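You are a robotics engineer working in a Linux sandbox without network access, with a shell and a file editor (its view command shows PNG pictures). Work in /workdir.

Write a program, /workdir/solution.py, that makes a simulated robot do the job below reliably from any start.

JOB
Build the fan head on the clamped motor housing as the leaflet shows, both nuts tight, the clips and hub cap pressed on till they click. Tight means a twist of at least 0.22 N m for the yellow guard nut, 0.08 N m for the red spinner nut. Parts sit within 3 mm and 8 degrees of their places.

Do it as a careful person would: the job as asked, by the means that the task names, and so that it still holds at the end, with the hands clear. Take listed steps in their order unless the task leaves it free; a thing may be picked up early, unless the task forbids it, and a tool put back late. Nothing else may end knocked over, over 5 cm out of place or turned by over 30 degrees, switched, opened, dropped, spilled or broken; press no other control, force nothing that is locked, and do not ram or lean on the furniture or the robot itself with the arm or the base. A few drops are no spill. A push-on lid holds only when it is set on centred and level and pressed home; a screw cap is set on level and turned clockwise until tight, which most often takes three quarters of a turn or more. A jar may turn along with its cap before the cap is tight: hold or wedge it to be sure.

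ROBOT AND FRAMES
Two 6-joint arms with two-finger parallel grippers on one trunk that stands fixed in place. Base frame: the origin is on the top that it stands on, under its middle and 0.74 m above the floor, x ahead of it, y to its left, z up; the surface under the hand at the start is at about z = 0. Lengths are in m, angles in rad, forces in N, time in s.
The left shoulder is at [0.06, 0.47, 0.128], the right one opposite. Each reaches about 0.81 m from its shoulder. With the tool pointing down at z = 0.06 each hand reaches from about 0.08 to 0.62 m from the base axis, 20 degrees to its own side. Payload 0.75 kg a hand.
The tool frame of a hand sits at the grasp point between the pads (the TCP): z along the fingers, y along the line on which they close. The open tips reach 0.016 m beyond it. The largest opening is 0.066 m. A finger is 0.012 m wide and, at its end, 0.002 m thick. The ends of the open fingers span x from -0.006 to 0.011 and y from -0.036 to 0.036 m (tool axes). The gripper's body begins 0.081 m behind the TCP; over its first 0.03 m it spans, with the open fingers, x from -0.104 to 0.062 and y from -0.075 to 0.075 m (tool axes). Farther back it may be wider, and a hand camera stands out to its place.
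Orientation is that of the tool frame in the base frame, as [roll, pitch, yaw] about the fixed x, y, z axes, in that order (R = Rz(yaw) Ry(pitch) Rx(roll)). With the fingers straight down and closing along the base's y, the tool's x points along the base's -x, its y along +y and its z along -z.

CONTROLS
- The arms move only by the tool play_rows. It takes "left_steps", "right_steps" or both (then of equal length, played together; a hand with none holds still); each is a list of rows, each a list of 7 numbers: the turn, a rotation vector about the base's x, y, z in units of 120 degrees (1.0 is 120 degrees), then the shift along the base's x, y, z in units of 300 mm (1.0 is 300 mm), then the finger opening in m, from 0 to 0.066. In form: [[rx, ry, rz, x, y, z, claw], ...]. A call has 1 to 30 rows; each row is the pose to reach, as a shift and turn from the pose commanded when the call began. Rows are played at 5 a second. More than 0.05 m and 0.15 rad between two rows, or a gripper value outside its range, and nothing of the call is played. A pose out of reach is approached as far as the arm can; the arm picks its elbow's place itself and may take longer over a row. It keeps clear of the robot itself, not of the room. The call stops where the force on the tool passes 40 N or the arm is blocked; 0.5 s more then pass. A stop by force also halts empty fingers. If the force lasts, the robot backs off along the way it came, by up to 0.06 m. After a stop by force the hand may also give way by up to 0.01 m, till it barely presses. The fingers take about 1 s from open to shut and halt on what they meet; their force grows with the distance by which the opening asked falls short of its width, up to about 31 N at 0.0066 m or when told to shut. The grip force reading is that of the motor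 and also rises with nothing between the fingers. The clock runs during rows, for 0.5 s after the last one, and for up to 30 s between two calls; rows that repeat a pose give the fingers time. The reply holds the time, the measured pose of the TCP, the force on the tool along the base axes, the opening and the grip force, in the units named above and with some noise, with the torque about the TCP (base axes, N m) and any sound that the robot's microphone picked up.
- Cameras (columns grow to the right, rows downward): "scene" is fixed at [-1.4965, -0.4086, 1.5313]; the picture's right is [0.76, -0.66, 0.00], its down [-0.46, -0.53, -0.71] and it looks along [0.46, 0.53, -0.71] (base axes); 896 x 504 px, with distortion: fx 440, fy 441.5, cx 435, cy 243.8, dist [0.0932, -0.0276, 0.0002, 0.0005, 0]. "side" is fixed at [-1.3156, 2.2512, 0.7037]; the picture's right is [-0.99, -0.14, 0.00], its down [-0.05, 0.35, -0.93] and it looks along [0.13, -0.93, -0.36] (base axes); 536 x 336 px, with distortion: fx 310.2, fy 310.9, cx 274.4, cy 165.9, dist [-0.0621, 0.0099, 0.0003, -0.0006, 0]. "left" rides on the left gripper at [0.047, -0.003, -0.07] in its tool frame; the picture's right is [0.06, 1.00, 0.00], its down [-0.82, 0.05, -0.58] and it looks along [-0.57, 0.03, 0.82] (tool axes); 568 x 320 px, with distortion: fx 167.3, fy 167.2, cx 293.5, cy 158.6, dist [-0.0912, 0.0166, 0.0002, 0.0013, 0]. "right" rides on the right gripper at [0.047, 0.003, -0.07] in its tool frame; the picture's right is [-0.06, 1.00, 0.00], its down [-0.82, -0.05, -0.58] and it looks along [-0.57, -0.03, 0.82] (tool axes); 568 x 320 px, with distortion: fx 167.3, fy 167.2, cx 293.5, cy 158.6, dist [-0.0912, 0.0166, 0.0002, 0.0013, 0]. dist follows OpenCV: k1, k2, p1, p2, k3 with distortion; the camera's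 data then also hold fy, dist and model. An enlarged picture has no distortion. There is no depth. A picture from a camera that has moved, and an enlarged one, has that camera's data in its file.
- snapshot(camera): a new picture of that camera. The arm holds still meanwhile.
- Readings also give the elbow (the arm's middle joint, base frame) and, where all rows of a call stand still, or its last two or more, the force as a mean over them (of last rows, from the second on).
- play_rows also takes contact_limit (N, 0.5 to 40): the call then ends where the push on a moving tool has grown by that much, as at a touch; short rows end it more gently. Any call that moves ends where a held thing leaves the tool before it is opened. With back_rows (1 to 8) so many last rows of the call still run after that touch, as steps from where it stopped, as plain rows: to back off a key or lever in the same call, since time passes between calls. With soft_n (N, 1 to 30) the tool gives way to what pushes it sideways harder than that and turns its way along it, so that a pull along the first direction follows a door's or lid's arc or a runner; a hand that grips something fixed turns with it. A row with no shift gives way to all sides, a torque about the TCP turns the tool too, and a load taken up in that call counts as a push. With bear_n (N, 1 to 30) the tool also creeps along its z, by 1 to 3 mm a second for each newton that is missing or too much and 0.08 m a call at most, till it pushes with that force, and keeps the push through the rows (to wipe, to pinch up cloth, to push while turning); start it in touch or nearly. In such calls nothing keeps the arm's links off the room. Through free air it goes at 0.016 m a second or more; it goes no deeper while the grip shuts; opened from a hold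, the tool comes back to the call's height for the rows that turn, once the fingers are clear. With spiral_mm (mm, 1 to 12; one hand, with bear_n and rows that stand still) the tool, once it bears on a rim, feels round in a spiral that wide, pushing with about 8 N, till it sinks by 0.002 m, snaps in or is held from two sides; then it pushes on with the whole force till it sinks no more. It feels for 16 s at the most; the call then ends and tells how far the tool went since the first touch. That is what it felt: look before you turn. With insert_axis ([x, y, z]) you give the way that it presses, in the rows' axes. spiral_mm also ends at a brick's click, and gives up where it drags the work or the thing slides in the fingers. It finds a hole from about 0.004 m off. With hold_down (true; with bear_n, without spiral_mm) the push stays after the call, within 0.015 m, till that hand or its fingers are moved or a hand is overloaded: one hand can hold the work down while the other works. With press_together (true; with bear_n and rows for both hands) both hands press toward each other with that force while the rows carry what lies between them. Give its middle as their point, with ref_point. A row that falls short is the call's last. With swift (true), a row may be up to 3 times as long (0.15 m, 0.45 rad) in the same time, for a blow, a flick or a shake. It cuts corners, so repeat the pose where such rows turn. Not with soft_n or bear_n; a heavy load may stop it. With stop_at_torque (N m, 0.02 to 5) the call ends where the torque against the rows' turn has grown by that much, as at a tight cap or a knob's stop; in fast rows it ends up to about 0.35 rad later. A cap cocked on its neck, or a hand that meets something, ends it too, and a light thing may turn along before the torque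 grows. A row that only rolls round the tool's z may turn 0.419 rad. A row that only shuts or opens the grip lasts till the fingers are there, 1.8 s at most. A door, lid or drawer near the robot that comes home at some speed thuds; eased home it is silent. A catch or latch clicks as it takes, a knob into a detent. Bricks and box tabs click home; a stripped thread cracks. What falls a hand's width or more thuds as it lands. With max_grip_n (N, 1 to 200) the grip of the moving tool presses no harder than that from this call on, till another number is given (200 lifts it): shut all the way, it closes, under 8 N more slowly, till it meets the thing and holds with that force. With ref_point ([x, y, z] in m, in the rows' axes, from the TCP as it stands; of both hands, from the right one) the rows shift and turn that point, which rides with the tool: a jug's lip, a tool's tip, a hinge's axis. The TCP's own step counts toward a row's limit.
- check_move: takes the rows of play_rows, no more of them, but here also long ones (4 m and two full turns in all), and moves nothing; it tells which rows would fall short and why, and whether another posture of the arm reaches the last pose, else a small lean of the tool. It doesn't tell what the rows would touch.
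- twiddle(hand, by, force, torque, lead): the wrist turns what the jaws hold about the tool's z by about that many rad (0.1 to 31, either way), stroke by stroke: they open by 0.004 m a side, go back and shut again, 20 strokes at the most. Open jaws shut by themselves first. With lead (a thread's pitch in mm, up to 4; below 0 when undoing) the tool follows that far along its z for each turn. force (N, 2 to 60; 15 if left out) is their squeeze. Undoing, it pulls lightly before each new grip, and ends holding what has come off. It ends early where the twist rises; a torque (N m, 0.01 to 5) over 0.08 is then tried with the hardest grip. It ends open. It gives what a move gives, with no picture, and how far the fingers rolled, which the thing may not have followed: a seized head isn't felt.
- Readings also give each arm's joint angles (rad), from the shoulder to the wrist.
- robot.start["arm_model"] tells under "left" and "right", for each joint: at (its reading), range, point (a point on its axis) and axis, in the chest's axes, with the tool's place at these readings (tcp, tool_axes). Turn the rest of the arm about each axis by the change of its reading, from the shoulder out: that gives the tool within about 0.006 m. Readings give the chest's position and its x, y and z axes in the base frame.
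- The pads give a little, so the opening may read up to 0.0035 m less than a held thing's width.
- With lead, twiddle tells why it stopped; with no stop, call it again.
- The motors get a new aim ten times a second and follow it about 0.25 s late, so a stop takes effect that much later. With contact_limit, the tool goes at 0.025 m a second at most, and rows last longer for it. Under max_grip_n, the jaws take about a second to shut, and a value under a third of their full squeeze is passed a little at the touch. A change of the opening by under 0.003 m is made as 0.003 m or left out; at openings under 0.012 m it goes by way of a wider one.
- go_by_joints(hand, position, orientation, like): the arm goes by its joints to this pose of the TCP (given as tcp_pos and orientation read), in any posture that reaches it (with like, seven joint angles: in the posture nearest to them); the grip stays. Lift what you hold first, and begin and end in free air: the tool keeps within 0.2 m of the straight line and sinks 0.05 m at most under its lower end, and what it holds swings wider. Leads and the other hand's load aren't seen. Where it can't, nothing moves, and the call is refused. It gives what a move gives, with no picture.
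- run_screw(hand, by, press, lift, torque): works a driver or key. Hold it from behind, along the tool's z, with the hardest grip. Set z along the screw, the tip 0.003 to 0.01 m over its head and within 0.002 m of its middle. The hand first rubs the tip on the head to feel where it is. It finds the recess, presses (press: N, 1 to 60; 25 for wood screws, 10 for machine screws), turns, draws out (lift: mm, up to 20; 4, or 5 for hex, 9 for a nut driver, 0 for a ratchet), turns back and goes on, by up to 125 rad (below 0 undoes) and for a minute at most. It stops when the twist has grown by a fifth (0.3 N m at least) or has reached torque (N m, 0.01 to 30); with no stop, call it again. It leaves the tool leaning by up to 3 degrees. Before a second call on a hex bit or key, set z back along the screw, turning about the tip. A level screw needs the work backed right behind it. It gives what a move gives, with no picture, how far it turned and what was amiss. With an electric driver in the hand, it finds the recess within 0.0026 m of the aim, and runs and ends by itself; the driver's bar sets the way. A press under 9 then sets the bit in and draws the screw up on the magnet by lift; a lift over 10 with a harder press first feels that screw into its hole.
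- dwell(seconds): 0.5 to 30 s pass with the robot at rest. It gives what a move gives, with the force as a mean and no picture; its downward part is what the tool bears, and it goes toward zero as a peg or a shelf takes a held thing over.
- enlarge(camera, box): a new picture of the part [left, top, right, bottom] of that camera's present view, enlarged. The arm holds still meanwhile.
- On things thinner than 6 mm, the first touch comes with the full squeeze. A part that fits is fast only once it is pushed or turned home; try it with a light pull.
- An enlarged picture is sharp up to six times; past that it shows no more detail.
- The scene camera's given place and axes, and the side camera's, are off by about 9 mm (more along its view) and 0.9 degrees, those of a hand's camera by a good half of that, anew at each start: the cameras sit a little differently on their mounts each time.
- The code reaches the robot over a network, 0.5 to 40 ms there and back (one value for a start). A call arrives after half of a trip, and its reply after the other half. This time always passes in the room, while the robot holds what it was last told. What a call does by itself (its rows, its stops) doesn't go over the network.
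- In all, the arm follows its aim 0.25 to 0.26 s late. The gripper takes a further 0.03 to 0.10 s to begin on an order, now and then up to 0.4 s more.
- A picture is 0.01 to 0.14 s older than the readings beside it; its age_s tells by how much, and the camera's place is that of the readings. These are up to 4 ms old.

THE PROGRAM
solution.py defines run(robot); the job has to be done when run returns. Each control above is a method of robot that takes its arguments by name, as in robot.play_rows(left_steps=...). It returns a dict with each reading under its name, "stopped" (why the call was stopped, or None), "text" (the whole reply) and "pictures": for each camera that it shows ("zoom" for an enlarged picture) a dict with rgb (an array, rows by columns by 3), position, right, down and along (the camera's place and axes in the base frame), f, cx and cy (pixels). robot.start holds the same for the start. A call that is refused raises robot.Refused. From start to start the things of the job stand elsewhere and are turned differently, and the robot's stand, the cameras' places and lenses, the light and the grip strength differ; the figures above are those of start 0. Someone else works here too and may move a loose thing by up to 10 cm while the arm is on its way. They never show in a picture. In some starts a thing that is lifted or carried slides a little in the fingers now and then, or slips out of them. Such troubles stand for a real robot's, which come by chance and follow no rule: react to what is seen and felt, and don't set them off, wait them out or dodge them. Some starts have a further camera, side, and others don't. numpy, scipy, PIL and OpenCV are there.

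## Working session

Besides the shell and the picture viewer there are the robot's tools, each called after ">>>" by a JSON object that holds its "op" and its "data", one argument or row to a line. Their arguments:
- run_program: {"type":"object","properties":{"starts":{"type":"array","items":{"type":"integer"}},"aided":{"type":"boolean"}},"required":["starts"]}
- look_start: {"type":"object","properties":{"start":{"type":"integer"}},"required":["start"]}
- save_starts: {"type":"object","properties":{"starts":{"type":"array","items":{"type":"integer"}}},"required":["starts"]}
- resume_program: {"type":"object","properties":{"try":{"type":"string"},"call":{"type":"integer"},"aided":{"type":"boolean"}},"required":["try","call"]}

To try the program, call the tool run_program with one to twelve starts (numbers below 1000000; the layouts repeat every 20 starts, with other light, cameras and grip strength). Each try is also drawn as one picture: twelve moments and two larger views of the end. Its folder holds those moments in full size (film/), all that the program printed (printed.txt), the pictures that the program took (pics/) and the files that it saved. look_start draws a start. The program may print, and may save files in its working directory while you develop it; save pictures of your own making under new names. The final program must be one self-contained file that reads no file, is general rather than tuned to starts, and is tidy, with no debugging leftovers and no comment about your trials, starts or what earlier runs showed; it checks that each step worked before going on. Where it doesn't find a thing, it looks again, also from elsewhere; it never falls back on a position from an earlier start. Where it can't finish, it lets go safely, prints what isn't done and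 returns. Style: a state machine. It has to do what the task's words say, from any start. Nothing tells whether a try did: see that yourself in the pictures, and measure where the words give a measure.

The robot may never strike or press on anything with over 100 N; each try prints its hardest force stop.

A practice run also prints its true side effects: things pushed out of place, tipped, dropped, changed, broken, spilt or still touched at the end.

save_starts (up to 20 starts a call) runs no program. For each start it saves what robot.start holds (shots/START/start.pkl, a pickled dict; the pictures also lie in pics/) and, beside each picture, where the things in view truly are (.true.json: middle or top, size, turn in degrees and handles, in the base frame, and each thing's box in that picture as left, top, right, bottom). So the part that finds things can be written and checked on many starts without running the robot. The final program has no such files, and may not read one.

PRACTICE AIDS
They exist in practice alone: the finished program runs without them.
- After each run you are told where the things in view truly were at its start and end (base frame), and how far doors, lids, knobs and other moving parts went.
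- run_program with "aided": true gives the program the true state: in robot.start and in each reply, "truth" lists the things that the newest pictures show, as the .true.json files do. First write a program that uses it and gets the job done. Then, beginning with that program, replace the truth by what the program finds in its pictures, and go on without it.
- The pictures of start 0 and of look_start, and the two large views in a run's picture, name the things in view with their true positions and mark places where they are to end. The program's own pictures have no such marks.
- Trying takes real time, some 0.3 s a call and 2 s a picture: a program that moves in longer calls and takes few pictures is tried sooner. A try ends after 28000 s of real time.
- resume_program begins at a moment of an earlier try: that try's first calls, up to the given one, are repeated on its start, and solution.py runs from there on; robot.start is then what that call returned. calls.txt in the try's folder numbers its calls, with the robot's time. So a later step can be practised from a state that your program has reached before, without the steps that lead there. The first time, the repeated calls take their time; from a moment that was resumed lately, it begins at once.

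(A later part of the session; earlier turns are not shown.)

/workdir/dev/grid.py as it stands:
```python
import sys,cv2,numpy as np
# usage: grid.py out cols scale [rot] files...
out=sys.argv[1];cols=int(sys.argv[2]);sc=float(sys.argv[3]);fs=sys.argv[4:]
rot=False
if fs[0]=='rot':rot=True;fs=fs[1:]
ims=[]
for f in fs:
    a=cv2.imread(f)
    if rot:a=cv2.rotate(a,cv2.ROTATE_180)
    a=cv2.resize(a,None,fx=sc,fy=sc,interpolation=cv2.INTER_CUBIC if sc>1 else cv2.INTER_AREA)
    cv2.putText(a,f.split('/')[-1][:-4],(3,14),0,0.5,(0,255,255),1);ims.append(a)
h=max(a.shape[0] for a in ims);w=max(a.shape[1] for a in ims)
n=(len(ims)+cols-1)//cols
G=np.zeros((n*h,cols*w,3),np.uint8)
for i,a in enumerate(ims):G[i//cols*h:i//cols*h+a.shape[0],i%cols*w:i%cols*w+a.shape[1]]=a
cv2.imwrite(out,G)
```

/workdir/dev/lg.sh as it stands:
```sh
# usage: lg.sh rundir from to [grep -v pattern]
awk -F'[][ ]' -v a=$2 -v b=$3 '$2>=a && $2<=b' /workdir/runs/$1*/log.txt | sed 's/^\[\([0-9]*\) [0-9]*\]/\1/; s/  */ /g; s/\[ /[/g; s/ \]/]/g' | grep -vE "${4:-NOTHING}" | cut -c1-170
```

```bash
cd /workdir; cat src/c_fit.py src/d_world.py
```

```text
# ---------------------------------------------------------------- fitting shapes to pictures

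def colour_map(rgb, kind):
    """Per pixel, how much there is of what an edge of this kind encloses."""
    if kind == 'any':
        return np.log(rgb + 15)
    if kind == 'white':
        return np.log(rgb[..., 2] + 25)
    if kind == 'bright':
        return np.log(rgb.sum(-1) / 3 + 20) * 1.5
    if kind == 'dark':
        return -np.log(rgb.max(-1) + 15)
    if kind == 'pale':
        return colour_map(rgb, 'grey') * np.clip((rgb.min(-1) - 50) / 35, 0, 1) * np.clip(2 - 2 * colour_map(rgb, 'teal'), 0, 1)
    red, green, blue = np.moveaxis(rgb / (rgb.sum(-1, keepdims=True) + 15), -1, 0)
    amount, low, high = {
        'blue': lambda: (blue - np.maximum(red, green), -0.05, 0.16),
        'teal': lambda: (np.minimum(green, blue) - red, -0.08, 0.12),
        'red': lambda: (red - green - 1.5 * np.abs(green - blue), 0.06, 0.34),
        'grey': lambda: (blue - red, -0.19, -0.05),
        'yellow': lambda: (np.minimum(red, green) - blue, 0.11, 0.26),
        'brass': lambda: (np.minimum(red, green) - blue, 0.10, 0.24)}[kind]()
    return np.clip((amount - low) / (high - low), 0, 1)


def drop(inner, outer, kind):
    """How well two values of a colour map, on either side of an edge, suit an edge of this kind."""
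    return 0.7 * np.linalg.norm(inner - outer, axis=-1) if kind == 'any' else inner - outer


class Edges:
    """The edge points of a shape that a view should show, with the shape at `frame` in the camera's axes."""

    def __init__(self, view, shape, frame, hiders=()):
        eye = inverse(frame)[:3, 3]
        outline = Outline(eye)
        shape.draw(outline)
        points, along, outward, kinds, seen = outline.arrays()
        spots = apply(frame, points)
        seen = seen & ~behind_cylinders(shape.solids, eye, points)
        self.drawn = int(seen.sum())
        seen &= spots[:, 2] > 0.4 * np.abs(spots[:, :2]).max(1)
        for hider in hiders:
            seen &= ~hider(spots)
        self.index = np.flatnonzero(seen & view.inside(view.project(spots), 4))
        self.points, self.kinds = points[self.index], kinds[self.index]
        self.pixels = view.project(spots[self.index])
        tangent = view.project(apply(frame, self.points + along[self.index] * 1e-4)) - self.pixels
        normal = tangent[:, ::-1] * [1, -1] / (np.linalg.norm(tangent, axis=1)[:, None] + 1e-12)
        outer = view.project(apply(frame, self.points + outward[self.index] * 1e-4)) - self.pixels
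        self.normals = normal * np.where(np.sum(normal * outer, 1) < 0, -1, 1)[:, None]
        self.motion = np.stack([view.project(apply(nudged(frame, step * 1e-4), self.points)) - self.pixels
                                for step in np.eye(6)], -1) / 1e-4
        self.slopes = np.einsum('ij,ijk->ik', self.normals, self.motion)

    def __len__(self):
        return len(self.index)

    def agreement(self, view, steps, blur):
        """For each candidate step of the shape, how well the picture's edges lie under the outline."""
        total = np.zeros(len(steps))
        for kind in set(self.kinds):
            mine = self.kinds == kind
            image = view.smoothed(kind, blur)
            spots = self.pixels[mine] + np.einsum('ijk,lk->lij', self.motion[mine], steps)
            reach = self.normals[mine] * max(1.5, 1.2 * blur)
            drops = drop(view.sample(spots - reach, image), view.sample(spots + reach, image), kind)
            total += (np.tanh(drops / 0.3) * view.inside(spots)).sum(1)
        return total / len(self)

    def locate(self, view, reach):
        """Offsets along the normals at which the picture has these edges, and which were found."""
        offsets = np.arange(-reach - 4, reach + 4.01, 0.5)
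        across = self.normals[:, ::-1] * [1, -1]
        spots = self.pixels[:, None] + offsets[:, None] * self.normals[:, None]
        profiles = sum(view.sample(spots + shift * across[:, None]) for shift in (-1.5, -0.5, 0.5, 1.5)) / 4
        drops = np.zeros((len(self), len(offsets) - 16))
        for kind in set(self.kinds):
            amounts = colour_map(profiles[self.kinds == kind], kind)
            drops[self.kinds == kind] = drop(amounts[:, 5:-11], amounts[:, 11:-5], kind)
        best = np.argmax(np.tanh(drops / 0.6) * np.exp(-0.35 * (offsets[8:-8] / reach) ** 2), 1)
        rows = np.arange(len(self))
        window = profiles[rows[:, None], best[:, None] + np.arange(17)]
        contrast = window[:, 3] - window[:, 13]
        levels = np.einsum('ijk,ik->ij', window, contrast)
        slope = (levels[:, :-2] - levels[:, 2:])[:, 3:12]
        weight = np.maximum(slope - 0.5 * slope.max(1, keepdims=True), 0) + 1e-9
        found = (drops[rows, best] > 0.1) & (best > 0) & (best < drops.shape[1] - 1)
        return offsets[8 + best] + weight @ np.arange(-2, 2.01, 0.5) / weight.sum(1), found


class Sighting:
    """A shape fitted to one view: its frame in the camera's axes, and what the edges tell about it."""

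    def __init__(self, view, shape, guess, spread, hiders=()):
        self.view, self.shape, self.frame = view, shape, guess
        self.share, self.count, self.drawn = 0.0, 0, 0
        self.information, self.pull = np.zeros((6, 6)), np.zeros(6)
        self.search(spread, hiders)
        self.refine(guess, np.linalg.inv(spread + 1e-12 * np.eye(6)), hiders)

    @property
    def convincing(self):
        return self.share > 0.55 and self.count >= 14

    @property
    def certain(self):
        """Good enough to tell a thing that was not known to be there."""
        return self.share > 0.65 and self.count > 0.4 * self.drawn

    def search(self, spread, hiders):
        """Coarse to fine, along the few motions that shift the outline most."""
        for _ in range(6):
            edges = Edges(self.view, self.shape, self.frame, hiders)
            if len(edges) < 6:
                return
            root = np.linalg.cholesky(spread + 1e-14 * np.eye(6))
            _, sizes, modes = np.linalg.svd(edges.slopes @ root / math.sqrt(len(edges)), full_matrices=False)
            if sizes[0] < 0.8:
                return
            blur = 1.0
            while np.prod(2 * np.floor(3 * sizes / blur) + 1) > 4000:
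                blur *= math.sqrt(2)
            ticks = [np.arange(-(3 * size // blur), 3 * size // blur + 1) * blur / max(size, 1e-9) for size in sizes]
            grid = np.stack(np.meshgrid(*ticks), -1).reshape(-1, 6)
            grid = grid[np.sum(grid ** 2, 1) <= 11]
            steps = grid @ modes @ root.T
            score = edges.agreement(self.view, steps, blur) - 0.004 * np.sum(grid ** 2, 1)
            self.frame = nudged(self.frame, steps[np.argmax(score)])
            if blur == 1.0:
                return
            left = root @ modes.T * np.minimum(1, 0.8 * blur / np.maximum(sizes, 1e-9))
            spread = left @ left.T

    def refine(self, guess, stiffness, hiders):
        for reach, tolerance in ((5, 3.0), (3, 2.0), (3, 1.5), (2.5, 1.5)):
            edges = Edges(self.view, self.shape, self.frame, hiders)
            if len(edges) < 6:
                return
            offsets, found = edges.locate(self.view, reach)
            so_far, step = step_between(guess, self.frame), np.zeros(6)
            for _ in range(4):
                misses = offsets - edges.slopes @ step
                weights = found * np.maximum(1 - (misses / tolerance) ** 2, 0) ** 2
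                weighted = edges.slopes.T * weights / EDGE_NOISE ** 2 * min(1.0, 60 / len(edges))
                information = weighted @ edges.slopes
                step = np.linalg.solve(information + stiffness, weighted @ offsets - stiffness @ so_far)
            self.frame = nudged(self.frame, step)
        misses = offsets - edges.slopes @ step
        good = found & (np.abs(misses) < 1.2)
        self.edges, self.offsets, self.good = edges, offsets, good
        self.count, self.share, self.drawn = int(good.sum()), float(good.mean()), edges.drawn
        self.information, self.pull = information, weighted @ misses


class Chart:
    """The bench top seen from above, for finding where a picture hints at a shape."""
    CELL = 0.003
    X, Y = np.meshgrid(np.arange(-0.12, 0.74, CELL), np.arange(-0.62, 0.62, CELL), indexing='ij')

    def __init__(self, view, cue, hiders):
        spots = apply(inverse(view.camera), np.c_[self.X.ravel(), self.Y.ravel(), np.full(self.X.size, cue.height)])
        pixels = view.project(spots)
        seen = (spots[:, 2] > 0.5 * np.abs(spots[:, :2]).max(1)) & view.inside(pixels)
        for hider in hiders:
            seen[seen] = ~hider(spots[seen])
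        seen = seen.reshape(self.X.shape).astype(np.float32)
        amount = view.sample(pixels.reshape(*self.X.shape, 2), view.smoothed(cue.kind, 0.5)) * seen
        ticks = np.arange(-84, 85) * self.CELL
        self.score = np.zeros(self.X.shape)
        for area, weight in cue.stencil(*np.meshgrid(ticks, ticks, indexing='ij')):
            kernel = (area / area.sum()).astype(np.float32)
            cover, total = (cv2.filter2D(image, -1, kernel, borderType=cv2.BORDER_CONSTANT) for image in (seen, amount))
            self.score += np.where(cover > 0.5, weight * total / np.maximum(cover, 0.5), -1)

    def peaks(self, apart, least=0.22):
        """The best places, best first."""
        score = self.score.copy()
        while score.max() > least:
            best = np.unravel_index(np.argmax(score), score.shape)
            yield self.X[best], self.Y[best]
            score[np.hypot(self.X - self.X[best], self.Y - self.Y[best]) < apart] = 0

# ---------------------------------------------------------------- what is known about arms and things

class Unknown:
    """A few numbers that the pictures are to tell, with how far off they may be at first."""

    def __init__(self, sigma):
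        self.sigma = np.array(sigma, float)
        self.value = np.zeros(len(sigma))
        self.index = None


class Thing(Unknown):
    """A shape that rests near the frame `anchor`, on the bench or on the thing `base`."""

    def __init__(self, shape, anchor, base=None, shift=0.02, spin=0.2, rise=0.0002, tilt=0.001):
        super().__init__([shift, shift, rise, tilt, tilt, spin if shape.period else 1e-5])
        self.shape, self.anchor, self.base = shape, anchor, base

    @property
    def frame(self):
        own = nudged(self.anchor, self.value)
        return own if self.base is None else self.base.frame @ own

    @property
    def stack(self):
        return [self] + ([] if self.base is None else self.base.stack)

    @property
    def position(self):
        return self.frame[:3, 3]


class Calibration(Unknown):
    """How an arm truly differs from its readings: joint offsets, camera mount, and the stand of its foot."""

    def __init__(self, start, side):
        super().__init__([0.025, 0.01, 0.01, 0.07, 0.045, 0.07] + [0.003, 0.003, 0.007, 0.005, 0.005, 0.005]
                         + [0.005, 0.005, 0.004, 0.006, 0.006])
        self.chain = Chain(start, side)
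        self.drawn_mount = inverse(tool_reading(start, side)) @ camera_pose(start['pictures'][side])

    @property
    def mount(self):
        return nudged(self.drawn_mount, self.value[6:12])

    @property
    def stand(self):
        return nudged(pose(self.chain.shoulder), np.r_[self.value[12:], 0]) @ pose(-self.chain.shoulder)

    def tool(self, angles):
        return self.stand @ self.chain.forward(angles + self.value[:6])[0]

    def angles_for(self, tool, near):
        angles = self.chain.solve(inverse(self.stand) @ tool, near + self.value[:6])
        return None if angles is None else angles - self.value[:6]

    def camera(self, angles):
        """The camera's pose, and how it moves in its own axes with each of the unknowns."""
        tool, jacobian, _ = self.chain.forward(angles + self.value[:6])
        mount = self.mount
        camera = self.stand @ tool @ mount
        back = tool[:3, :3].T
        joints = carry_step(inverse(mount)) @ np.vstack([back @ jacobian[:3], back @ jacobian[3:]])
        stand = carry_step(inverse(camera) @ pose(self.chain.shoulder))[:, :5]
        return camera, np.hstack([joints, np.eye(6), stand])


class World:
    """Weighs all sightings together to place the things and to calibrate the arms."""
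    VIEW_NOISE = np.diag([0.00015] * 3 + [0.0006] * 3) ** 2
    SHAPE_NOISE = np.diag([0.0001] * 3 + [0.003] * 3) ** 2

    def __init__(self):
        self.unknowns, self.records = [], []
        self.covariance = np.zeros((0, 0))

    def admit(self, unknown):
        known, more = len(self.covariance), len(unknown.sigma)
        unknown.index = np.arange(known, known + more)
        self.unknowns.append(unknown)
        self.covariance = np.pad(self.covariance, (0, more))
        self.covariance[unknown.index, unknown.index] = unknown.sigma ** 2
        return unknown

    def doubt(self, unknown):
        return np.sqrt(self.covariance[unknown.index, unknown.index])

    def linearise(self, calibration, angles, thing):
        """The thing's frame in the camera's axes (the tool's, if there is no thing), its slopes and its noise."""
        if thing is None:
            frame = inverse(calibration.mount)
            return frame, -carry_step(calibration.mount), calibration.index[6:12], self.SHAPE_NOISE * 0.25
        camera, slopes = calibration.camera(angles)
        back = inverse(thing.frame)
        carry = carry_step(back @ camera)
        slopes = np.hstack([-carry @ slopes, np.eye(6)] + [carry_step(back @ base.frame) for base in thing.stack[1:]])
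        index = np.concatenate([unknown.index for unknown in (calibration, *thing.stack)])
        return inverse(back @ camera), slopes, index, carry @ self.VIEW_NOISE @ carry.T + self.SHAPE_NOISE

    def expect(self, view, thing):
        """Where the view should show the thing, and how uncertain that is."""
        frame, slopes, index, noise = self.linearise(view.calibration, view.angles, thing)
        return frame, slopes @ self.covariance[np.ix_(index, index)] @ slopes.T + noise

    def expect_at(self, view, frame, shift, spin):
        """The same for a new thing at `frame`, which this very view hints at to within `shift`."""
        camera, slopes = view.calibration.camera(view.angles)
        frame = inverse(camera) @ frame
        slopes, index = carry_step(inverse(frame)) @ slopes, view.calibration.index
        spread = slopes @ self.covariance[np.ix_(index, index)] @ slopes.T + np.diag([1, 1, 0.001, 0.005, 0.005, spin]) ** 2
        across = np.linalg.svd(inverse(frame)[None, :3, 3])[2][1:] @ np.eye(3, 6)
        gain = spread @ across.T @ np.linalg.inv(across @ spread @ across.T + shift ** 2 * np.eye(2))
        spread = spread - gain @ across @ spread
        return frame, (spread + spread.T) / 2

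    def record(self, sighting, thing):
        view = sighting.view
        noise = self.linearise(view.calibration, view.angles, thing)[3]
        soften = np.linalg.inv(np.eye(6) + sighting.information @ noise)
        self.records.append((view.calibration, view.angles, thing, sighting.frame,
                             soften @ sighting.information, soften @ sighting.pull))

    def discard(self, calibration):
        """Drops what one arm has seen of the things."""
        self.records = [record for record in self.records if record[0] is not calibration or record[2] is None]
        self.solve()

    def solve(self):
        sigma = np.concatenate([unknown.sigma for unknown in self.unknowns])
        for attempt in range(6):
            hessian = np.diag(sigma ** -2.0)
            gradient = -np.concatenate([unknown.value for unknown in self.unknowns]) / sigma ** 2
            for calibration, angles, thing, seen, information, pull in self.records:
                frame, slopes, index, _ = self.linearise(calibration, angles, thing)
                miss = step_between(frame, seen)
                weight = 1 / (1 + miss @ information @ miss / 40) if attempt else 1.0
                hessian[np.ix_(index, index)] += weight * slopes.T @ information @ slopes
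                gradient[index] += weight * slopes.T @ (information @ miss + pull)
            self.covariance = np.linalg.inv(hessian * sigma * sigma[:, None]) * sigma * sigma[:, None]
            step = self.covariance @ gradient
            for unknown in self.unknowns:
                unknown.value += step[unknown.index]
            if attempt and np.abs(step).max() < 0.002:
                break
```

```bash
cd /workdir; sh dev/lg.sh 040_start77 0 82; ls runs/040_start77 | head -80 | tr '\n' ' '
```

```text
0 STATE survey None
1 fingers fingers 0.90 n 65/72 moved [-0.8 -1.8 -3.3 2.6 0.6 3.6]
2 fingers fingers 0.79 n 55/72 moved [7.4 -1.8 -12. 2.4 -2.3 -8.]
6 spot leaflet 0.94 0.92 n 74/96 moved [9.5 -2.5 -1.3 -27.2 27.8 359.3]
7 spot motor housing 0.09 0.18 0.15 0.15 0.12 0.13 0.13 0.17 n 15/85 moved [11.8 -5.3 0.4 -1. 1.4 120.4]
8 spot motor housing 0.03 0.02 0.04 0.05 0.05 0.08 0.07 0.08 n 4/81 moved [5.4 4.3 0.4 0.4 0.7 -0.4]
9 spot motor housing 0.09 0.06 0.06 0.05 0.07 0.06 0.06 0.06 n 6/78 moved [5.1 7.2 0.8 -0.9 1.5 45.1]
10 spot white front guard 0.02 0.04 0.05 0.05 0.11 n 13/123 moved [-38.2 22.7 0.4 -1. -2.2 178.1]
11 spot white front guard 0.05 0.05 0.11 0.13 0.04 n 16/126 moved [-33.9 0.7 2. 2.4 -2.7 -199.4]
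12 spot white front guard 0.06 0.06 0.08 0.07 0.07 n 9/122 moved [-16.8 -35.6 0.8 0.5 -2.1 287.4]
13 spot grey rear guard 0.04 0.02 0.03 0.02 0.03 n 8/219 moved [-17.4 -30.2 1.3 2.9 0.4 137.8]
14 spot grey rear guard 0.02 0.02 0.05 0.03 0.05 n 8/219 moved [27.7 -4.9 0.1 -0.2 -0.4 34.8]
15 spot grey rear guard 0.07 0.05 0.04 0.05 0.04 n 14/218 moved [-25.1 -13.1 -1. -2.3 1.5 229.1]
18 spot motor housing 0.64 0.22 0.37 0.21 0.83 0.29 0.29 0.30 n 64/83 moved [10.8 -13.8 -21. 78.2 -34.3 60.1]
19 spot white front guard 0.53 0.55 0.99 0.99 0.43 n 83/137 moved [-14.2 -23.2 -3.6 4.9 -15.9 8.4]
20 spot grey rear guard 0.60 0.61 0.77 1.00 1.00 n 218/232 moved [0.2 0.3 2.3 -0.4 -3. 79.7]
22 look grey rear guard 0.96 n 191/219 moved [-0.4 -1. 0.7 -1.4 -5.3 -5.3]
23 look motor housing 0.88 n 67/76 moved [-1.7 -0.7 0.2 -5.8 -4.3 -4.4]
25 look grey rear guard 1.00 n 62/214 moved [2. -0.4 3.1 8.2 1.9 1.5]
26 look motor housing 0.89 n 97/109 moved [-2.3 0.1 -0.2 -0.1 0.2 1.4]
28 look grey rear guard 0.98 n 128/221 moved [-2.8 0.4 -0.3 1.8 2.2 0.1]
29 look motor housing 0.87 n 78/95 moved [-1.1 -0.6 0.1 -1.8 -0.3 1.6]
31 look grey rear guard 0.99 n 196/232 moved [0.1 -0.7 0.1 -1.1 -1.9 0.7]
32 look motor housing 0.73 n 41/79 moved [0.2 -0.2 -0. -1.9 2.2 2.]
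34 look grey rear guard 0.99 n 197/232 moved [-1.7 1. 0. 3.6 6. -0.2]
35 look motor housing 0.28 n 12/76 moved [0.1 -0.2 0.1 0.6 1.7 2.2]
38 look white front guard 0.95 n 120/161 moved [-1.6 -8.8 -11.8 -22.5 -44.7 -12.1]
39 look motor housing 1.00 n 22/79 moved [-0.1 0.7 1. 1.5 -2.5 -0.3]
41 look white front guard 0.14 n 5/140 moved [-11.6 5. 2. 5.1 22.3 -6.1]
42 look motor housing 0.27 n 29/107 moved [3.7 -2.8 -0.6 -7.8 -2.8 -1.8]
44 look white front guard 0.14 n 10/124 moved [1.6 -1.6 -0.5 -0.9 -2.5 4.7]
45 look motor housing 0.39 n 33/86 moved [-11.2 11.2 0.6 14.1 32.2 -7.2]
47 look white front guard 0.94 n 120/151 moved [2.4 0.2 -0.7 0. -1.8 0.3]
48 look motor housing 1.00 n 18/80 moved [0.3 -0.1 -0.1 0.1 0.6 -3.4]
50 look white front guard 0.11 n 13/149 moved [0.3 -2.2 -0.5 -7.9 1.6 -2.5]
51 look motor housing 0.11 n 4/80 moved [1.7 2. 2.7 0.5 -12.1 2.9]
51 TROUBLE survey the right camera did not see the housing and a guard well
51 STATE recover None
51 STATE survey None
52 fingers fingers 0.83 n 60/72 moved [0. -0. -0. -1.2 -1.4 -1.2]
55 spot motor housing 0.61 0.41 0.37 1.00 1.00 1.00 0.38 0.39 n 106/106 moved [-0.1 3.1 -12.7 -8.8 -39.1 325.5]
56 spot white front guard 0.30 0.29 0.34 0.31 0.30 n 34/135 moved [-2.2 6.3 0.1 -0.6 -2.9 409.5]
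57 spot white front guard 0.07 0.13 0.10 0.12 0.05 n 11/122 moved [41.1 9.3 2.6 4.7 -0.4 172.]
58 spot white front guard 0.07 0.09 0.08 0.11 0.08 n 13/122 moved [67.1 30.9 -2. -0.8 3.4 -8.3]
59 spot grey rear guard 0.58 0.62 0.68 0.99 0.99 n 168/221 moved [-6. -5. 0.5 3.3 6.2 80.]
62 spot white front guard 0.14 0.13 0.24 0.30 0.27 n 29/153 moved [26.1 8.3 0.4 -3. 1.6 246.8]
63 spot white front guard 0.14 0.11 0.19 0.22 0.16 n 24/147 moved [16.1 8.4 1.4 -2.7 3.3 308.4]
66 spot white front guard 0.48 0.98 0.98 0.98 0.45 n 79/140 moved [-5.1 -11.8 -0.8 2.8 -1.2 329.6]
68 look white front guard 0.98 n 124/164 moved [4. -6.1 0. -0.8 -7.9 0.8]
69 look motor housing 0.48 n 41/85 moved [-0.4 0.3 1.4 9. -0.7 1.8]
71 look white front guard 0.04 n 2/141 moved [-0. 0. -0. -0. -0. -0.]
72 look motor housing 0.38 n 39/104 moved [-0.2 2.8 0.5 4.6 0.7 -1.3]
74 look white front guard 0.25 n 21/126 moved [-0. -0.5 -0.2 -0.9 -1.8 -0.3]
75 look motor housing 0.81 n 73/90 moved [-0.9 -0.1 0.5 -1.8 -0.9 0.3]
77 look white front guard 0.10 n 13/151 moved [-0.1 0.2 -0. 0.8 0.5 0.4]
78 look motor housing 0.00 n 0/79 moved [0. 0. -0. 0. 0. 0.]
80 look white front guard 0.11 n 13/151 moved [0.1 -0.1 0.1 -1. -0.6 1.3]
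81 look motor housing 0.67 n 20/81 moved [0.3 1.9 1. 2.4 -3.3 5.4]
81 TROUBLE survey the right camera did not see the housing and a guard well
81 STATE recover None
81 STATE survey None
82 fingers fingers 0.71 n 51/72 moved [0. -0. 0. -0.8 -1. -0.6]
calls.txt film film.png log.txt p005_all.jpg p005_all.pkl p017_all.jpg p017_all.pkl p054_all.jpg p054_all.pkl p061_all.jpg p061_all.pkl p065_all.jpg p065_all.pkl p084_all.jpg p084_all.pkl p091_all.jpg p091_all.pkl p096_all.jpg p096_all.pkl p115_all.jpg p115_all.pkl p122_all.jpg p122_all.pkl p127_all.jpg p127_all.pkl p146_all.jpg p146_all.pkl p153_all.jpg p153_all.pkl p158_all.jpg p158_all.pkl p177_all.jpg p177_all.pkl p184_all.jpg p184_all.pkl p189_all.jpg p189_all.pkl pics printed.txt s001_fingersf.jpg s001_fingersf.pkl s002_fingersf.jpg s002_fingersf.pkl s006_leafletl.jpg s006_leafletl.pkl s007_housingm.jpg s007_housingm.pkl s008_housingm.jpg s008_housingm.pkl s009_housingm.jpg s009_housingm.pkl s010_guardw.jpg s010_guardw.pkl s011_guardw.jpg s011_guardw.pkl s012_guardw.jpg s012_guardw.pkl s013_guardg.jpg s013_guardg.pkl s014_guardg.jpg s014_guardg.pkl s015_guardg.jpg s015_guardg.pkl s018_housingm.jpg s018_housingm.pkl s019_guardw.jpg s019_guardw.pkl s020_guardg.jpg s020_guardg.pkl s022_guardg.jpg s022_guardg.pkl s023_housingm.jpg s023_housingm.pkl s025_guardg.jpg s025_guardg.pkl s026_housingm.jpg s026_housingm.pkl s028_guardg.jpg s028_guardg.pkl 
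```

```bash
cd /workdir; cat dev/devlib.py
```

```text
# ================= development helpers (not in the final program)
import pickle, os, sys, time, traceback, io
np.set_printoptions(precision=1, suppress=True, linewidth=200)
def log(*a):
    with open('log.txt', 'a') as f: print('[%d %.0f]' % (ROBOT.n, ROBOT.t), *a, file=f)
class Proxy:
    def __init__(s, robot): s.r = robot; s.n = 0; s.t = 0; s.start = robot.start; s.Refused = robot.Refused; s.last = robot.start
    def __getattr__(s, name):
        f = getattr(s.r, name)
        def call(**k):
            s.n += 1; r = f(**k); s.t = r.get('time', s.t)
            if name == 'play_rows': s.last = r
            if r.get('stopped') or r.get('heard') or any('out of reach' in k for k in r): log('REPLY', name, r.get('stopped'), r.get('heard'), [k for k in r if 'out of reach' in k])
            return r
        return call
def overlay(sg):
    v = sg.view; a = np.ascontiguousarray(v.rgb.clip(0, 255).astype(np.uint8)[:, :, ::-1])
    if hasattr(sg, 'edges'):
        for p, g in zip(v.project(apply(sg.frame, sg.edges.points)), sg.good):
            cv2.circle(a, tuple(int(round(x * 16)) for x in p), 16, (0, 255, 0) if g else (255, 0, 255), -1, cv2.LINE_AA, 4)
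    a = np.ascontiguousarray(a[::-1, ::-1]); cv2.putText(a, '%.2f %d/%d' % (sg.share, sg.count, sg.drawn), (3, 310), 0, 0.6, (0, 255, 255), 1)
    return a
def rawpic(view): return dict(rgb=view.rgb.astype(np.uint8), f=view.focal[0], fy=view.focal[1], cx=view.centre[0], cy=view.centre[1], dist=view.dist)
_SG = []
_init = Sighting.__init__
def _logged(s, view, shape, guess, spread, hiders=()):
    _init(s, view, shape, guess, spread, hiders); s.guess, s.spread = guess, spread; _SG.append(s)
Sighting.__init__ = _logged
def _flush(eyes, arm, what):
    if not _SG: log(what, 'nothing to see'); return
    s = max(_SG, key=lambda s: s.share * s.count); view = s.view; tag = '%03d_%s' % (ROBOT.n, s.shape.name.split()[-1] + s.shape.name[0])
    cv2.imwrite('s' + tag + '.jpg', overlay(s))
    pic = rawpic(view); pic['rgb'] = cv2.imencode('.png', pic['rgb'])[1]
    pickle.dump(dict(pic=pic, guesses=[(x.guess, x.spread) for x in _SG], frame=s.frame, name=s.shape.name, opening=view.opening, mount=view.calibration.mount, tool=view.calibration.tool(view.angles),
                     others=[(p.shape.name, p.thing.frame) for p in eyes.bench.parts if p.thing], held=arm.held and (arm.held.shape.name, arm.held.in_camera)), open('s' + tag + '.pkl', 'wb'))
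    log(what, s.shape.name, ' '.join('%.2f' % x.share for x in _SG[:8]), 'n %d/%d' % (s.count, s.drawn), 'moved', step_between(s.guess, s.frame) * 1e3); _SG.clear()
_sight = Eyes.sight
def _lsight(s, arm, part, guesses):
    r = _sight(s, arm, part, guesses); _flush(s, arm, sys._getframe(1).f_code.co_name); return r
Eyes.sight = _lsight
_laf = Eyes.look_at_fingers
def _llaf(s, arm):
    r = _laf(s, arm); _flush(s, arm, 'fingers'); return r
Eyes.look_at_fingers = _llaf
_chart = Chart.__init__
def _lchart(s, view, cue, hiders):
    _chart(s, view, cue, hiders)
    if not hasattr(view, 'saved'):
        view.saved = 1; cv2.imwrite('p%03d_all.jpg' % ROBOT.n, view.rgb[::-1, ::-1, ::-1].astype(np.uint8))
        pickle.dump(dict(pic=rawpic(view), camera=view.camera, mount=view.calibration.mount), open('p%03d_all.pkl' % ROBOT.n, 'wb'))
Chart.__init__ = _lchart
def shot(arm, tag, box=None):
    v = arm.picture(box); cv2.imwrite('p%03d_%s.jpg' % (ROBOT.n, tag), v.rgb[::-1, ::-1, ::-1].astype(np.uint8)); return v
class _P(pickle.Pickler):
    def persistent_id(s, o):
        if o is ROBOT: return 'robot'
        if isinstance(o, type) and globals().get(o.__name__) is o: return 'c' + o.__name__
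class _U(pickle.Unpickler):
    def persistent_load(s, p): return ROBOT if p == 'robot' else globals()[p[1:]]
def checkpoint(obj, tag):
    with open('ck_%s.pkl' % tag, 'wb') as f: _P(f).dump((ROBOT.n, obj))
def restore(path):
    ROBOT.n, obj = _U(open(path, 'rb')).load(); return obj
def run(robot):
    global ROBOT
    ROBOT = Proxy(robot); t = time.process_time()
    try: main(ROBOT)
    except Exception: log(traceback.format_exc()); print('EXC', traceback.format_exc()[-300:])
    log('cpu', time.process_time() - t)
_track = Arm.track
def _ltrack(s, path, opening=None, free=True):
    q0, give, c0 = s.angles.copy(), s.give.copy(), s.commanded.copy(); t0 = ROBOT.t
    r = _track(s, path, opening, free)
    with open('track.pkl', 'ab') as f: pickle.dump(dict(n=ROBOT.n, side=s.side, q0=q0, path=np.array(path), give=give, q=s.angles.copy(), free=free, done=r, t=(t0, ROBOT.t), held=s.held and s.held.shape.name), f)
    return r
Arm.track = _ltrack
```

```bash
cd /workdir; sh dev/lg.sh 040_start73 0 145 'spot'; cd runs; python3 ../dev/grid.py /tmp/g.png 2 1.0 040_start77/s002_*.jpg 040_start77/s001_*.jpg 040_start73/s001_*.jpg 040_start73/s002_*.jpg; for d in 040_* 036_*; do echo $d $(grep 'fingers fingers' $d/log.txt | head -2 | sed 's/.*fingers fingers//; s/  */ /g'); done
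```

```text
0 STATE survey None
1 fingers fingers 0.97 n 70/72 moved [2.7 -0.9 -6.4 4.6 1.5 6.9]
2 fingers fingers 0.76 n 55/72 moved [5.7 -1. -5.3 4.7 -1.7 -9.2]
51 look white front guard 0.99 n 154/171 moved [9.3 0.1 -3.2 -1.8 -8. -3.9]
52 look motor housing 0.93 n 78/84 moved [-26.1 -8.6 0.5 5.3 3.8 11.]
54 look white front guard 0.06 n 2/147 moved [-1.3 -0.2 -0.1 -2.2 3.8 3.9]
55 look motor housing 0.26 n 27/105 moved [3.2 -0.5 0.8 1.2 -5.5 2.7]
57 look white front guard 0.92 n 54/127 moved [-0.8 -0.7 -0.4 5.1 -3.8 0.6]
58 look motor housing 0.88 n 75/90 moved [-0.2 0.3 1.1 -2.1 -9.3 4.3]
60 look white front guard 0.08 n 12/152 moved [0.2 0.1 -0. 0.7 -0.6 0.1]
60 look nothing to see
62 look white front guard 0.15 n 20/151 moved [-0.1 -0. 0. -0.1 0.5 -0.3]
63 look motor housing 0.41 n 14/79 moved [0.5 0.6 1.5 -4.8 -9.4 3.4]
63 TROUBLE survey the right camera did not see the housing and a guard well
63 STATE recover None
63 STATE survey None
64 fingers fingers 0.97 n 70/72 moved [0. 0.1 0. 2.8 0.9 2.5]
65 fingers fingers 0.81 n 58/72 moved [0. -0. -0. 0.9 -0.3 -1.3]
81 look white front guard 0.97 n 146/172 moved [-2.7 -1.4 -2.2 -3.1 5. -2.9]
82 look motor housing 0.92 n 77/84 moved [4.3 -0.4 1.5 2.7 -4.6 3.1]
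84 look white front guard 0.96 n 44/138 moved [1.8 0.5 -0.4 1.5 2.2 3.8]
85 look motor housing 0.29 n 31/108 moved [1.7 0. 0.3 0.1 -3.1 3.]
87 look white front guard 0.62 n 37/127 moved [-2.5 -0.3 1.4 -0.9 1.4 4.6]
88 look motor housing 0.32 n 29/94 moved [0.2 0.7 0. 0.3 -0.7 3.3]
90 look white front guard 0.43 n 62/152 moved [-0.6 -0.1 0.1 -1.3 2.5 2.]
90 look nothing to see
92 look white front guard 0.94 n 124/152 moved [2.2 2. -0.5 7.4 -3.2 -1.]
93 look motor housing 0.86 n 24/79 moved [-0.2 1.7 0.1 0.8 3.2 1.]
96 look grey rear guard 0.96 n 178/232 moved [19.7 -1.4 1. 1.2 4.8 -15.2]
96 look nothing to see
98 look grey rear guard 0.96 n 53/223 moved [10.3 -1.1 0.9 -2.7 -11.3 2.9]
99 look motor housing 0.94 n 102/109 moved [1.2 0.8 0.5 1.6 -5.4 -0.5]
101 look grey rear guard 0.94 n 48/221 moved [1. 0.9 0.9 0.2 -1.6 -0.5]
102 look motor housing 0.87 n 79/94 moved [-0.1 0.7 0.4 -1.5 2.8 0.1]
104 look grey rear guard 0.98 n 203/232 moved [0.1 -0.4 0.6 -1.1 -2.3 -2.6]
105 look motor housing 1.00 n 20/81 moved [-0.4 -0. -0.1 -0.3 -0.8 0.7]
107 look grey rear guard 0.95 n 193/232 moved [0.8 0.6 -0. 1.3 -2.2 -0.5]
108 look motor housing 1.00 n 19/70 moved [0.4 0.4 -0.4 -0.9 0.1 -1.4]
108 STATE choose 
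131 MOVE fan motor right effort 2.2 from [309.6 -118.6 -0.] to seat lean 0.00 
131 STATE approach fan motor
134 look fan motor 0.24 n 31/127 moved [0.8 0.3 -0.2 1.3 1.6 2.1]
135 look fan motor 0.73 n 95/130 moved [-2.3 -3.8 -0.5 4. -2.6 -1.2]
136 glide miss [0.9 -1.7 0.7] [-0.6 2.3 -0.1] F [0.4 -0.6 -1.1] w 28.0
137 look fan motor 0.82 n 107/132 moved [-0.9 -0.7 -0.5 6.2 -7.2 0.4]
137 STATE grasp fan motor
138 glide miss [3.7 1. 7.] [15.3 -15.2 0.3] F [0. -2.1 7.1] w 28.3
139 glide miss [2.6 0.5 7.2] [10.1 -12.3 -3.8] F [0.9 0. 9.2] w 28.0
139 TROUBLE grasp the fingers did not get down to the fan motor
139 STATE recover fan motor
140 push 0 F [3.3 3. 2.] at [311.6 -114.5 62.8] w 28.0
141 fingers 28.0
142 glide miss [0.1 1.3 -1.3] [0.9 -2.7 2.] F [3. 3.3 0.9] w 28.0
142 STATE choose 
145 MOVE fan motor right effort 2.3 from [310.2 -118.7 -0.] to seat lean 0.00 
145 STATE approach fan motor
040_start70 1.00 n 68/72 moved [ 10.4 3.4 -12.2 7.5 2.3 -10.5] 1.00 n 72/72 moved [-3.3 4.6 0. -2.5 4.2 -5.5]
040_start71 1.00 n 72/72 moved [-3.7 3.5 1.7 1.7 -2.8 1.1] 1.00 n 72/72 moved [-2.7 1.4 -2.4 -1.6 -5.8 -1.1]
040_start72 0.99 n 71/72 moved [ 0.5 -1.7 3.7 -1.7 -1.9 4.6] 1.00 n 72/72 moved [-4.1 3.2 -0.3 -0.2 1.8 -2.5]
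040_start73 0.97 n 70/72 moved [ 2.7 -0.9 -6.4 4.6 1.5 6.9] 0.76 n 55/72 moved [ 5.7 -1. -5.3 4.7 -1.7 -9.2]
040_start74 1.00 n 72/72 moved [-5.5 -4.1 1.1 4.1 2. 1.3] 1.00 n 72/72 moved [ 3.7 2. -1.7 -1.1 -6.1 -3.1]
040_start75 1.00 n 72/72 moved [-12.8 3.4 2.1 -2.9 -2.9 3.2] 1.00 n 72/72 moved [-2. -0.6 6.7 -0.9 -0.8 4.4]
040_start76 1.00 n 72/72 moved [2.8 0.9 0.2 1.3 4. 3.1] 1.00 n 72/72 moved [ 0.2 0.4 -1.7 1.3 3.9 -8.4]
040_start77 0.90 n 65/72 moved [-0.8 -1.8 -3.3 2.6 0.6 3.6] 0.79 n 55/72 moved [ 7.4 -1.8 -12. 2.4 -2.3 -8. ]
040_start78 1.00 n 72/72 moved [0.8 2.6 3.6 4.6 2. 0.1] 0.99 n 71/72 moved [ 1.4 -4.2 -4.2 -4.7 -0.1 2.5]
040_start79 1.00 n 72/72 moved [-1. 0.2 3.7 5.5 4.3 2.6] 1.00 n 72/72 moved [-1.6 -3.9 -6. 4.2 -5.5 -5.5]
036_start60 1.00 n 72/72 moved [ 4. 2. -4.7 -6.5 -1.1 1.4] 0.99 n 71/72 moved [ 0.7 -5.3 0.6 -1.9 1.7 -4.5]
036_start61 0.97 n 70/72 moved [ 1.9 -1.4 -5.4 3.3 2.5 3.9] 0.92 n 66/72 moved [ 5.1 4.9 0.9 -1.9 -0.5 -11. ]
036_start62 0.99 n 68/72 moved [ 8.3 3.4 -11.6 -2.7 0.3 7.5] 0.99 n 71/72 moved [ 5.2 -1. -11.8 -1.6 3.7 -3.1]
036_start63 0.97 n 70/72 moved [ 0.6 1.8 -5.2 -5.4 -3.4 9.2] 1.00 n 71/72 moved [ 4.5 3.5 -9.3 -0.1 0.6 -12. ]
036_start64 1.00 n 72/72 moved [ 0.6 -0.6 -7.6 8.5 0.9 -4.7] 1.00 n 72/72 moved [-0.3 4. 5.8 -5.3 0.6 0.8]
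036_start65 1.00 n 72/72 moved [ 1.3 -0.6 3.1 1. 1.1 5.7] 0.99 n 70/72 moved [11.5 1. -8. -1.2 2.2 -2.5]
036_start66 1.00 n 72/72 moved [ 4.4 -2.2 1.4 3.9 2.2 -2.4] 1.00 n 72/72 moved [ 1.1 -0. 2.1 -4.8 0.2 6.4]
036_start67 1.00 n 72/72 moved [-3.3 -3.4 -4.6 -1. -1.1 9. ] 1.00 n 72/72 moved [ 6.6 0.6 -8.2 2.1 9.7 -6.2]
036_start68 0.99 n 71/72 moved [-3.5 -1.8 -6. -1.8 -5.9 6.2] 1.00 n 72/72 moved [ 0.5 -0.1 -3.6 4.5 -1.5 -2.4]
036_start69 0.97 n 70/72 moved [ 3.1 -3.7 0.4 6.6 -4.7 -1.9] 1.00 n 72/72 moved [-0.5 -4.5 -5.7 1.6 1.6 -0.5]
```

View /tmp/g.png

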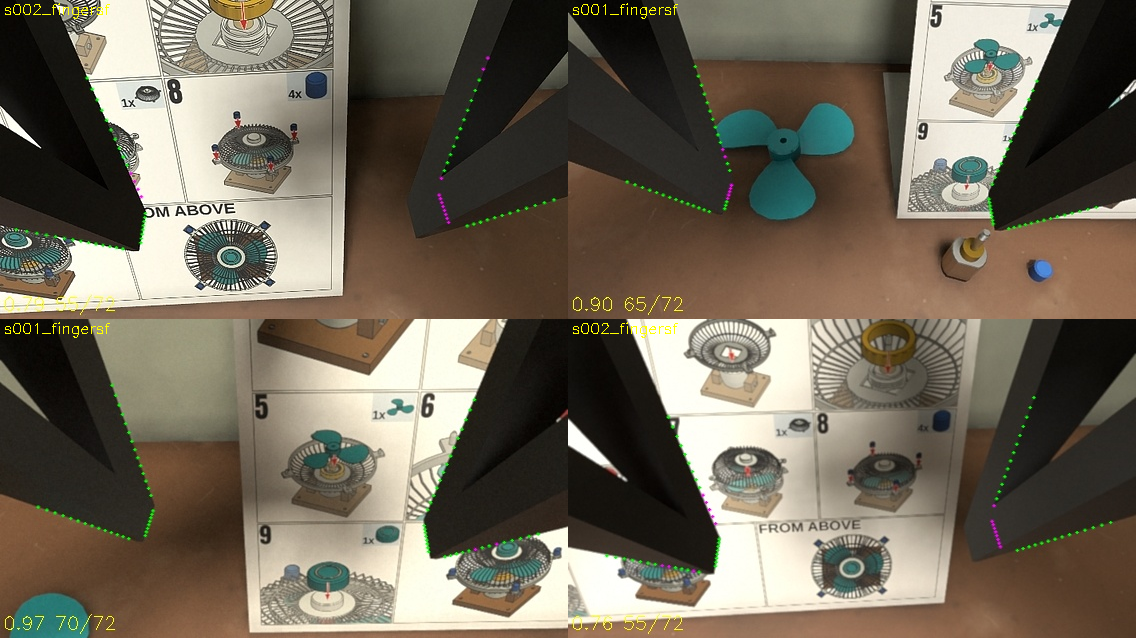

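```bash
cd /workdir; sh dev/lg.sh 040_start70 84 104 'spot'; sh dev/lg.sh 040_start70 420 457; grep -E "MOVE" runs/040_start70/log.txt
```

```text
84 fingers 23.8
85 glide miss [-0.8 0.9 1.1] [-7.6 -1.5 0.7] F [3.9 10.1 2.6] w 23.8
85 STATE verify fan motor
86 look fan motor 0.88 n 45/129 moved [0.1 0.3 -0.5 3.8 -3.1 -0.]
86 HOME fan motor [0.3 -0.1 -0.3] [-3.5 3.4]
86 STATE choose 
86 MOVE blue guard clip left effort 6.3 from [408.4 83.2 -0.] to [420. 360.] lean 0.00 
86 STATE approach blue guard clip
89 look blue guard clip 0.91 n 84/92 moved [0.2 -0.6 -0.1 0.4 1.1 -0.6]
90 glide miss [-0. 0.5 0.1] [1.2 2.8 -1.9] F [-1.1 2.2 -0.6] w 26.9
91 look blue guard clip 0.87 n 80/92 moved [0.3 -0.3 0.1 0.1 0.8 -0.2]
91 STATE grasp blue guard clip
92 glide miss [-0.3 1.3 -0.2] [-0.4 1.7 -1.4] F [0.4 -0.2 -0.2] w 26.9
93 fingers 14.0
94 regard blue guard clip 0.93 0.93 n 66/92 moved [0.4 -0.3 0.1 1.1 0.9 0.1]
94 held [2.3 0.1 19.8] [-1.9 -1.7 -1000.]
94 STATE lift blue guard clip
95 glide miss [-1. 1. -3.5] [0.5 7. 0.2] F [-0.4 1.2 -3.] w 14.0
96 regard blue guard clip 0.85 0.89 n 65/92 moved [-0.1 0. -0. 3.5 3.3 -0.4]
96 held [2.3 0. 19.8] [-2.9 -1.8 -1000.]
96 STATE carry blue guard clip
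98 regard blue guard clip 0.76 0.76 n 54/92 moved [0. 0. -0. 0.8 0.3 0.]
98 held [2.3 0.1 19.8] [-3.7 -2.1 -1000.]
98 STATE set_down blue guard clip
99 glide h 5.1 miss [0.4 0.1 0.1] [0.2 -2.5 1.1] F [-3.2 2.3 -1.6] w 14.0
100 glide h -0.0 miss [-0.2 -0.5 0.4] [0.8 -0.6 0.7] F [-2.6 1.5 -2.3] w 14.0
100 STATE release blue guard clip
101 fingers 23.1
102 glide miss [-0. -0.2 -1.2] [-0.4 0.5 -6.2] F [-1.6 1.2 -2.8] w 23.1
102 STATE verify blue guard clip
103 look blue guard clip 0.79 n 73/92 moved [-0. 0.3 0.2 0.3 -0.5 0.2]
103 STATE choose 
103 MOVE grey rear guard left effort 0.0 from [238.8 220.1 -0.1] to seat lean 0.00 
103 STATE approach grey rear guard
420 fingers 23.4
421 glide miss [-0.1 0. 1.8] [1.9 0.2 -1.5] F [6.5 7.2 3.4] w 23.4
421 STATE verify blue guard clip
422 look blue guard clip 0.83 n 78/94 moved [0.2 1.3 -0.1 1.8 -2.1 0.1]
422 HOME blue guard clip [-0.8 -0.8 -0.] [4.2 -0.5]
422 STATE choose 
422 MOVE blue guard clip left effort 4.8 from [166.8 57.3 -0.] to seat lean -0.45 
422 STATE approach blue guard clip
425 look blue guard clip 0.00 n 0/94 moved [0. 0. 0. 0. 0. 0.]
426 look blue guard clip 0.00 n 0/94 moved [0. -0. 0. 0. 0. 0.]
426 TROUBLE approach the blue guard clip is not where it was
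426 STATE recover blue guard clip
427 push 0 F [-0.5 -2.6 0.6] at [164. 57.8 67.3] snap w 26.9
428 fingers 26.9
429 glide miss [0.7 0.9 -1.] [-4.6 -0.8 -0.9] F [-0.3 1.3 -2.6] w 26.9
429 STATE choose 
432 spot blue guard clip 0.95 n 87/92 moved [-0.2 -0.1 -0.1 0.2 -0.3 0.]
432 TROUBLE choose no hand can take the blue guard clip to its seat
432 STATE recover None
432 STATE choose 
435 spot blue guard clip 0.49 n 44/89 moved [2.6 -0.1 -0. 0.6 0.2 0.]
444 spot blue guard clip 0.87 n 81/93 moved [2.5 -0. -0.3 0.1 0. 0.]
444 TROUBLE choose no hand can take the blue guard clip to its seat
444 STATE recover None
444 STATE choose 
447 spot blue guard clip 0.46 n 41/89 moved [3. -0.4 0.1 0.3 -0.2 -0.]
456 spot blue guard clip 0.86 n 80/93 moved [-0.7 0. -0.3 0.1 0.1 0.1]
456 TROUBLE choose no hand can take the blue guard clip to its seat
456 STATE recover None
456 STATE choose 
456 STATE finish None
457 cpu 23.263903849000002
[58 61] MOVE fan motor right effort 4.3 from [484.5  -2.7  -0. ] to seat lean -0.30 
[86 105] MOVE blue guard clip left effort 6.3 from [408.4  83.2  -0. ] to [420. 360.] lean 0.00 
[103 137] MOVE grey rear guard left effort 0.0 from [238.8 220.1  -0.1] to seat lean 0.00 
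[124 171] MOVE yellow guard nut left effort 0.0 from [510.8 404.    0. ] to seat lean 0.00 
[179 303] MOVE teal rotor left effort 1.1 from [559.6 229.1   0. ] to seat lean 0.00 
[203 342] MOVE red spinner nut left effort 2.1 from [433.4 167.7  -0. ] to seat lean 0.00 
[302 596] MOVE white front guard right effort 1.2 from [ 318.4 -198.4    0. ] to seat lean -0.30 
[331 646] MOVE blue guard clip left effort 1.6 from [419.8 359.5  -0.1] to seat lean 0.00 
[359 688] MOVE blue guard clip right effort 1.7 from [ 433.5 -422.6   -0. ] to seat lean 0.00 
[389 730] MOVE blue guard clip right effort 2.1 from [ 467.9 -182.5   -0. ] to seat lean -0.15 
[422 781] MOVE blue guard clip left effort 4.8 from [166.8  57.3  -0. ] to seat lean -0.45 
```

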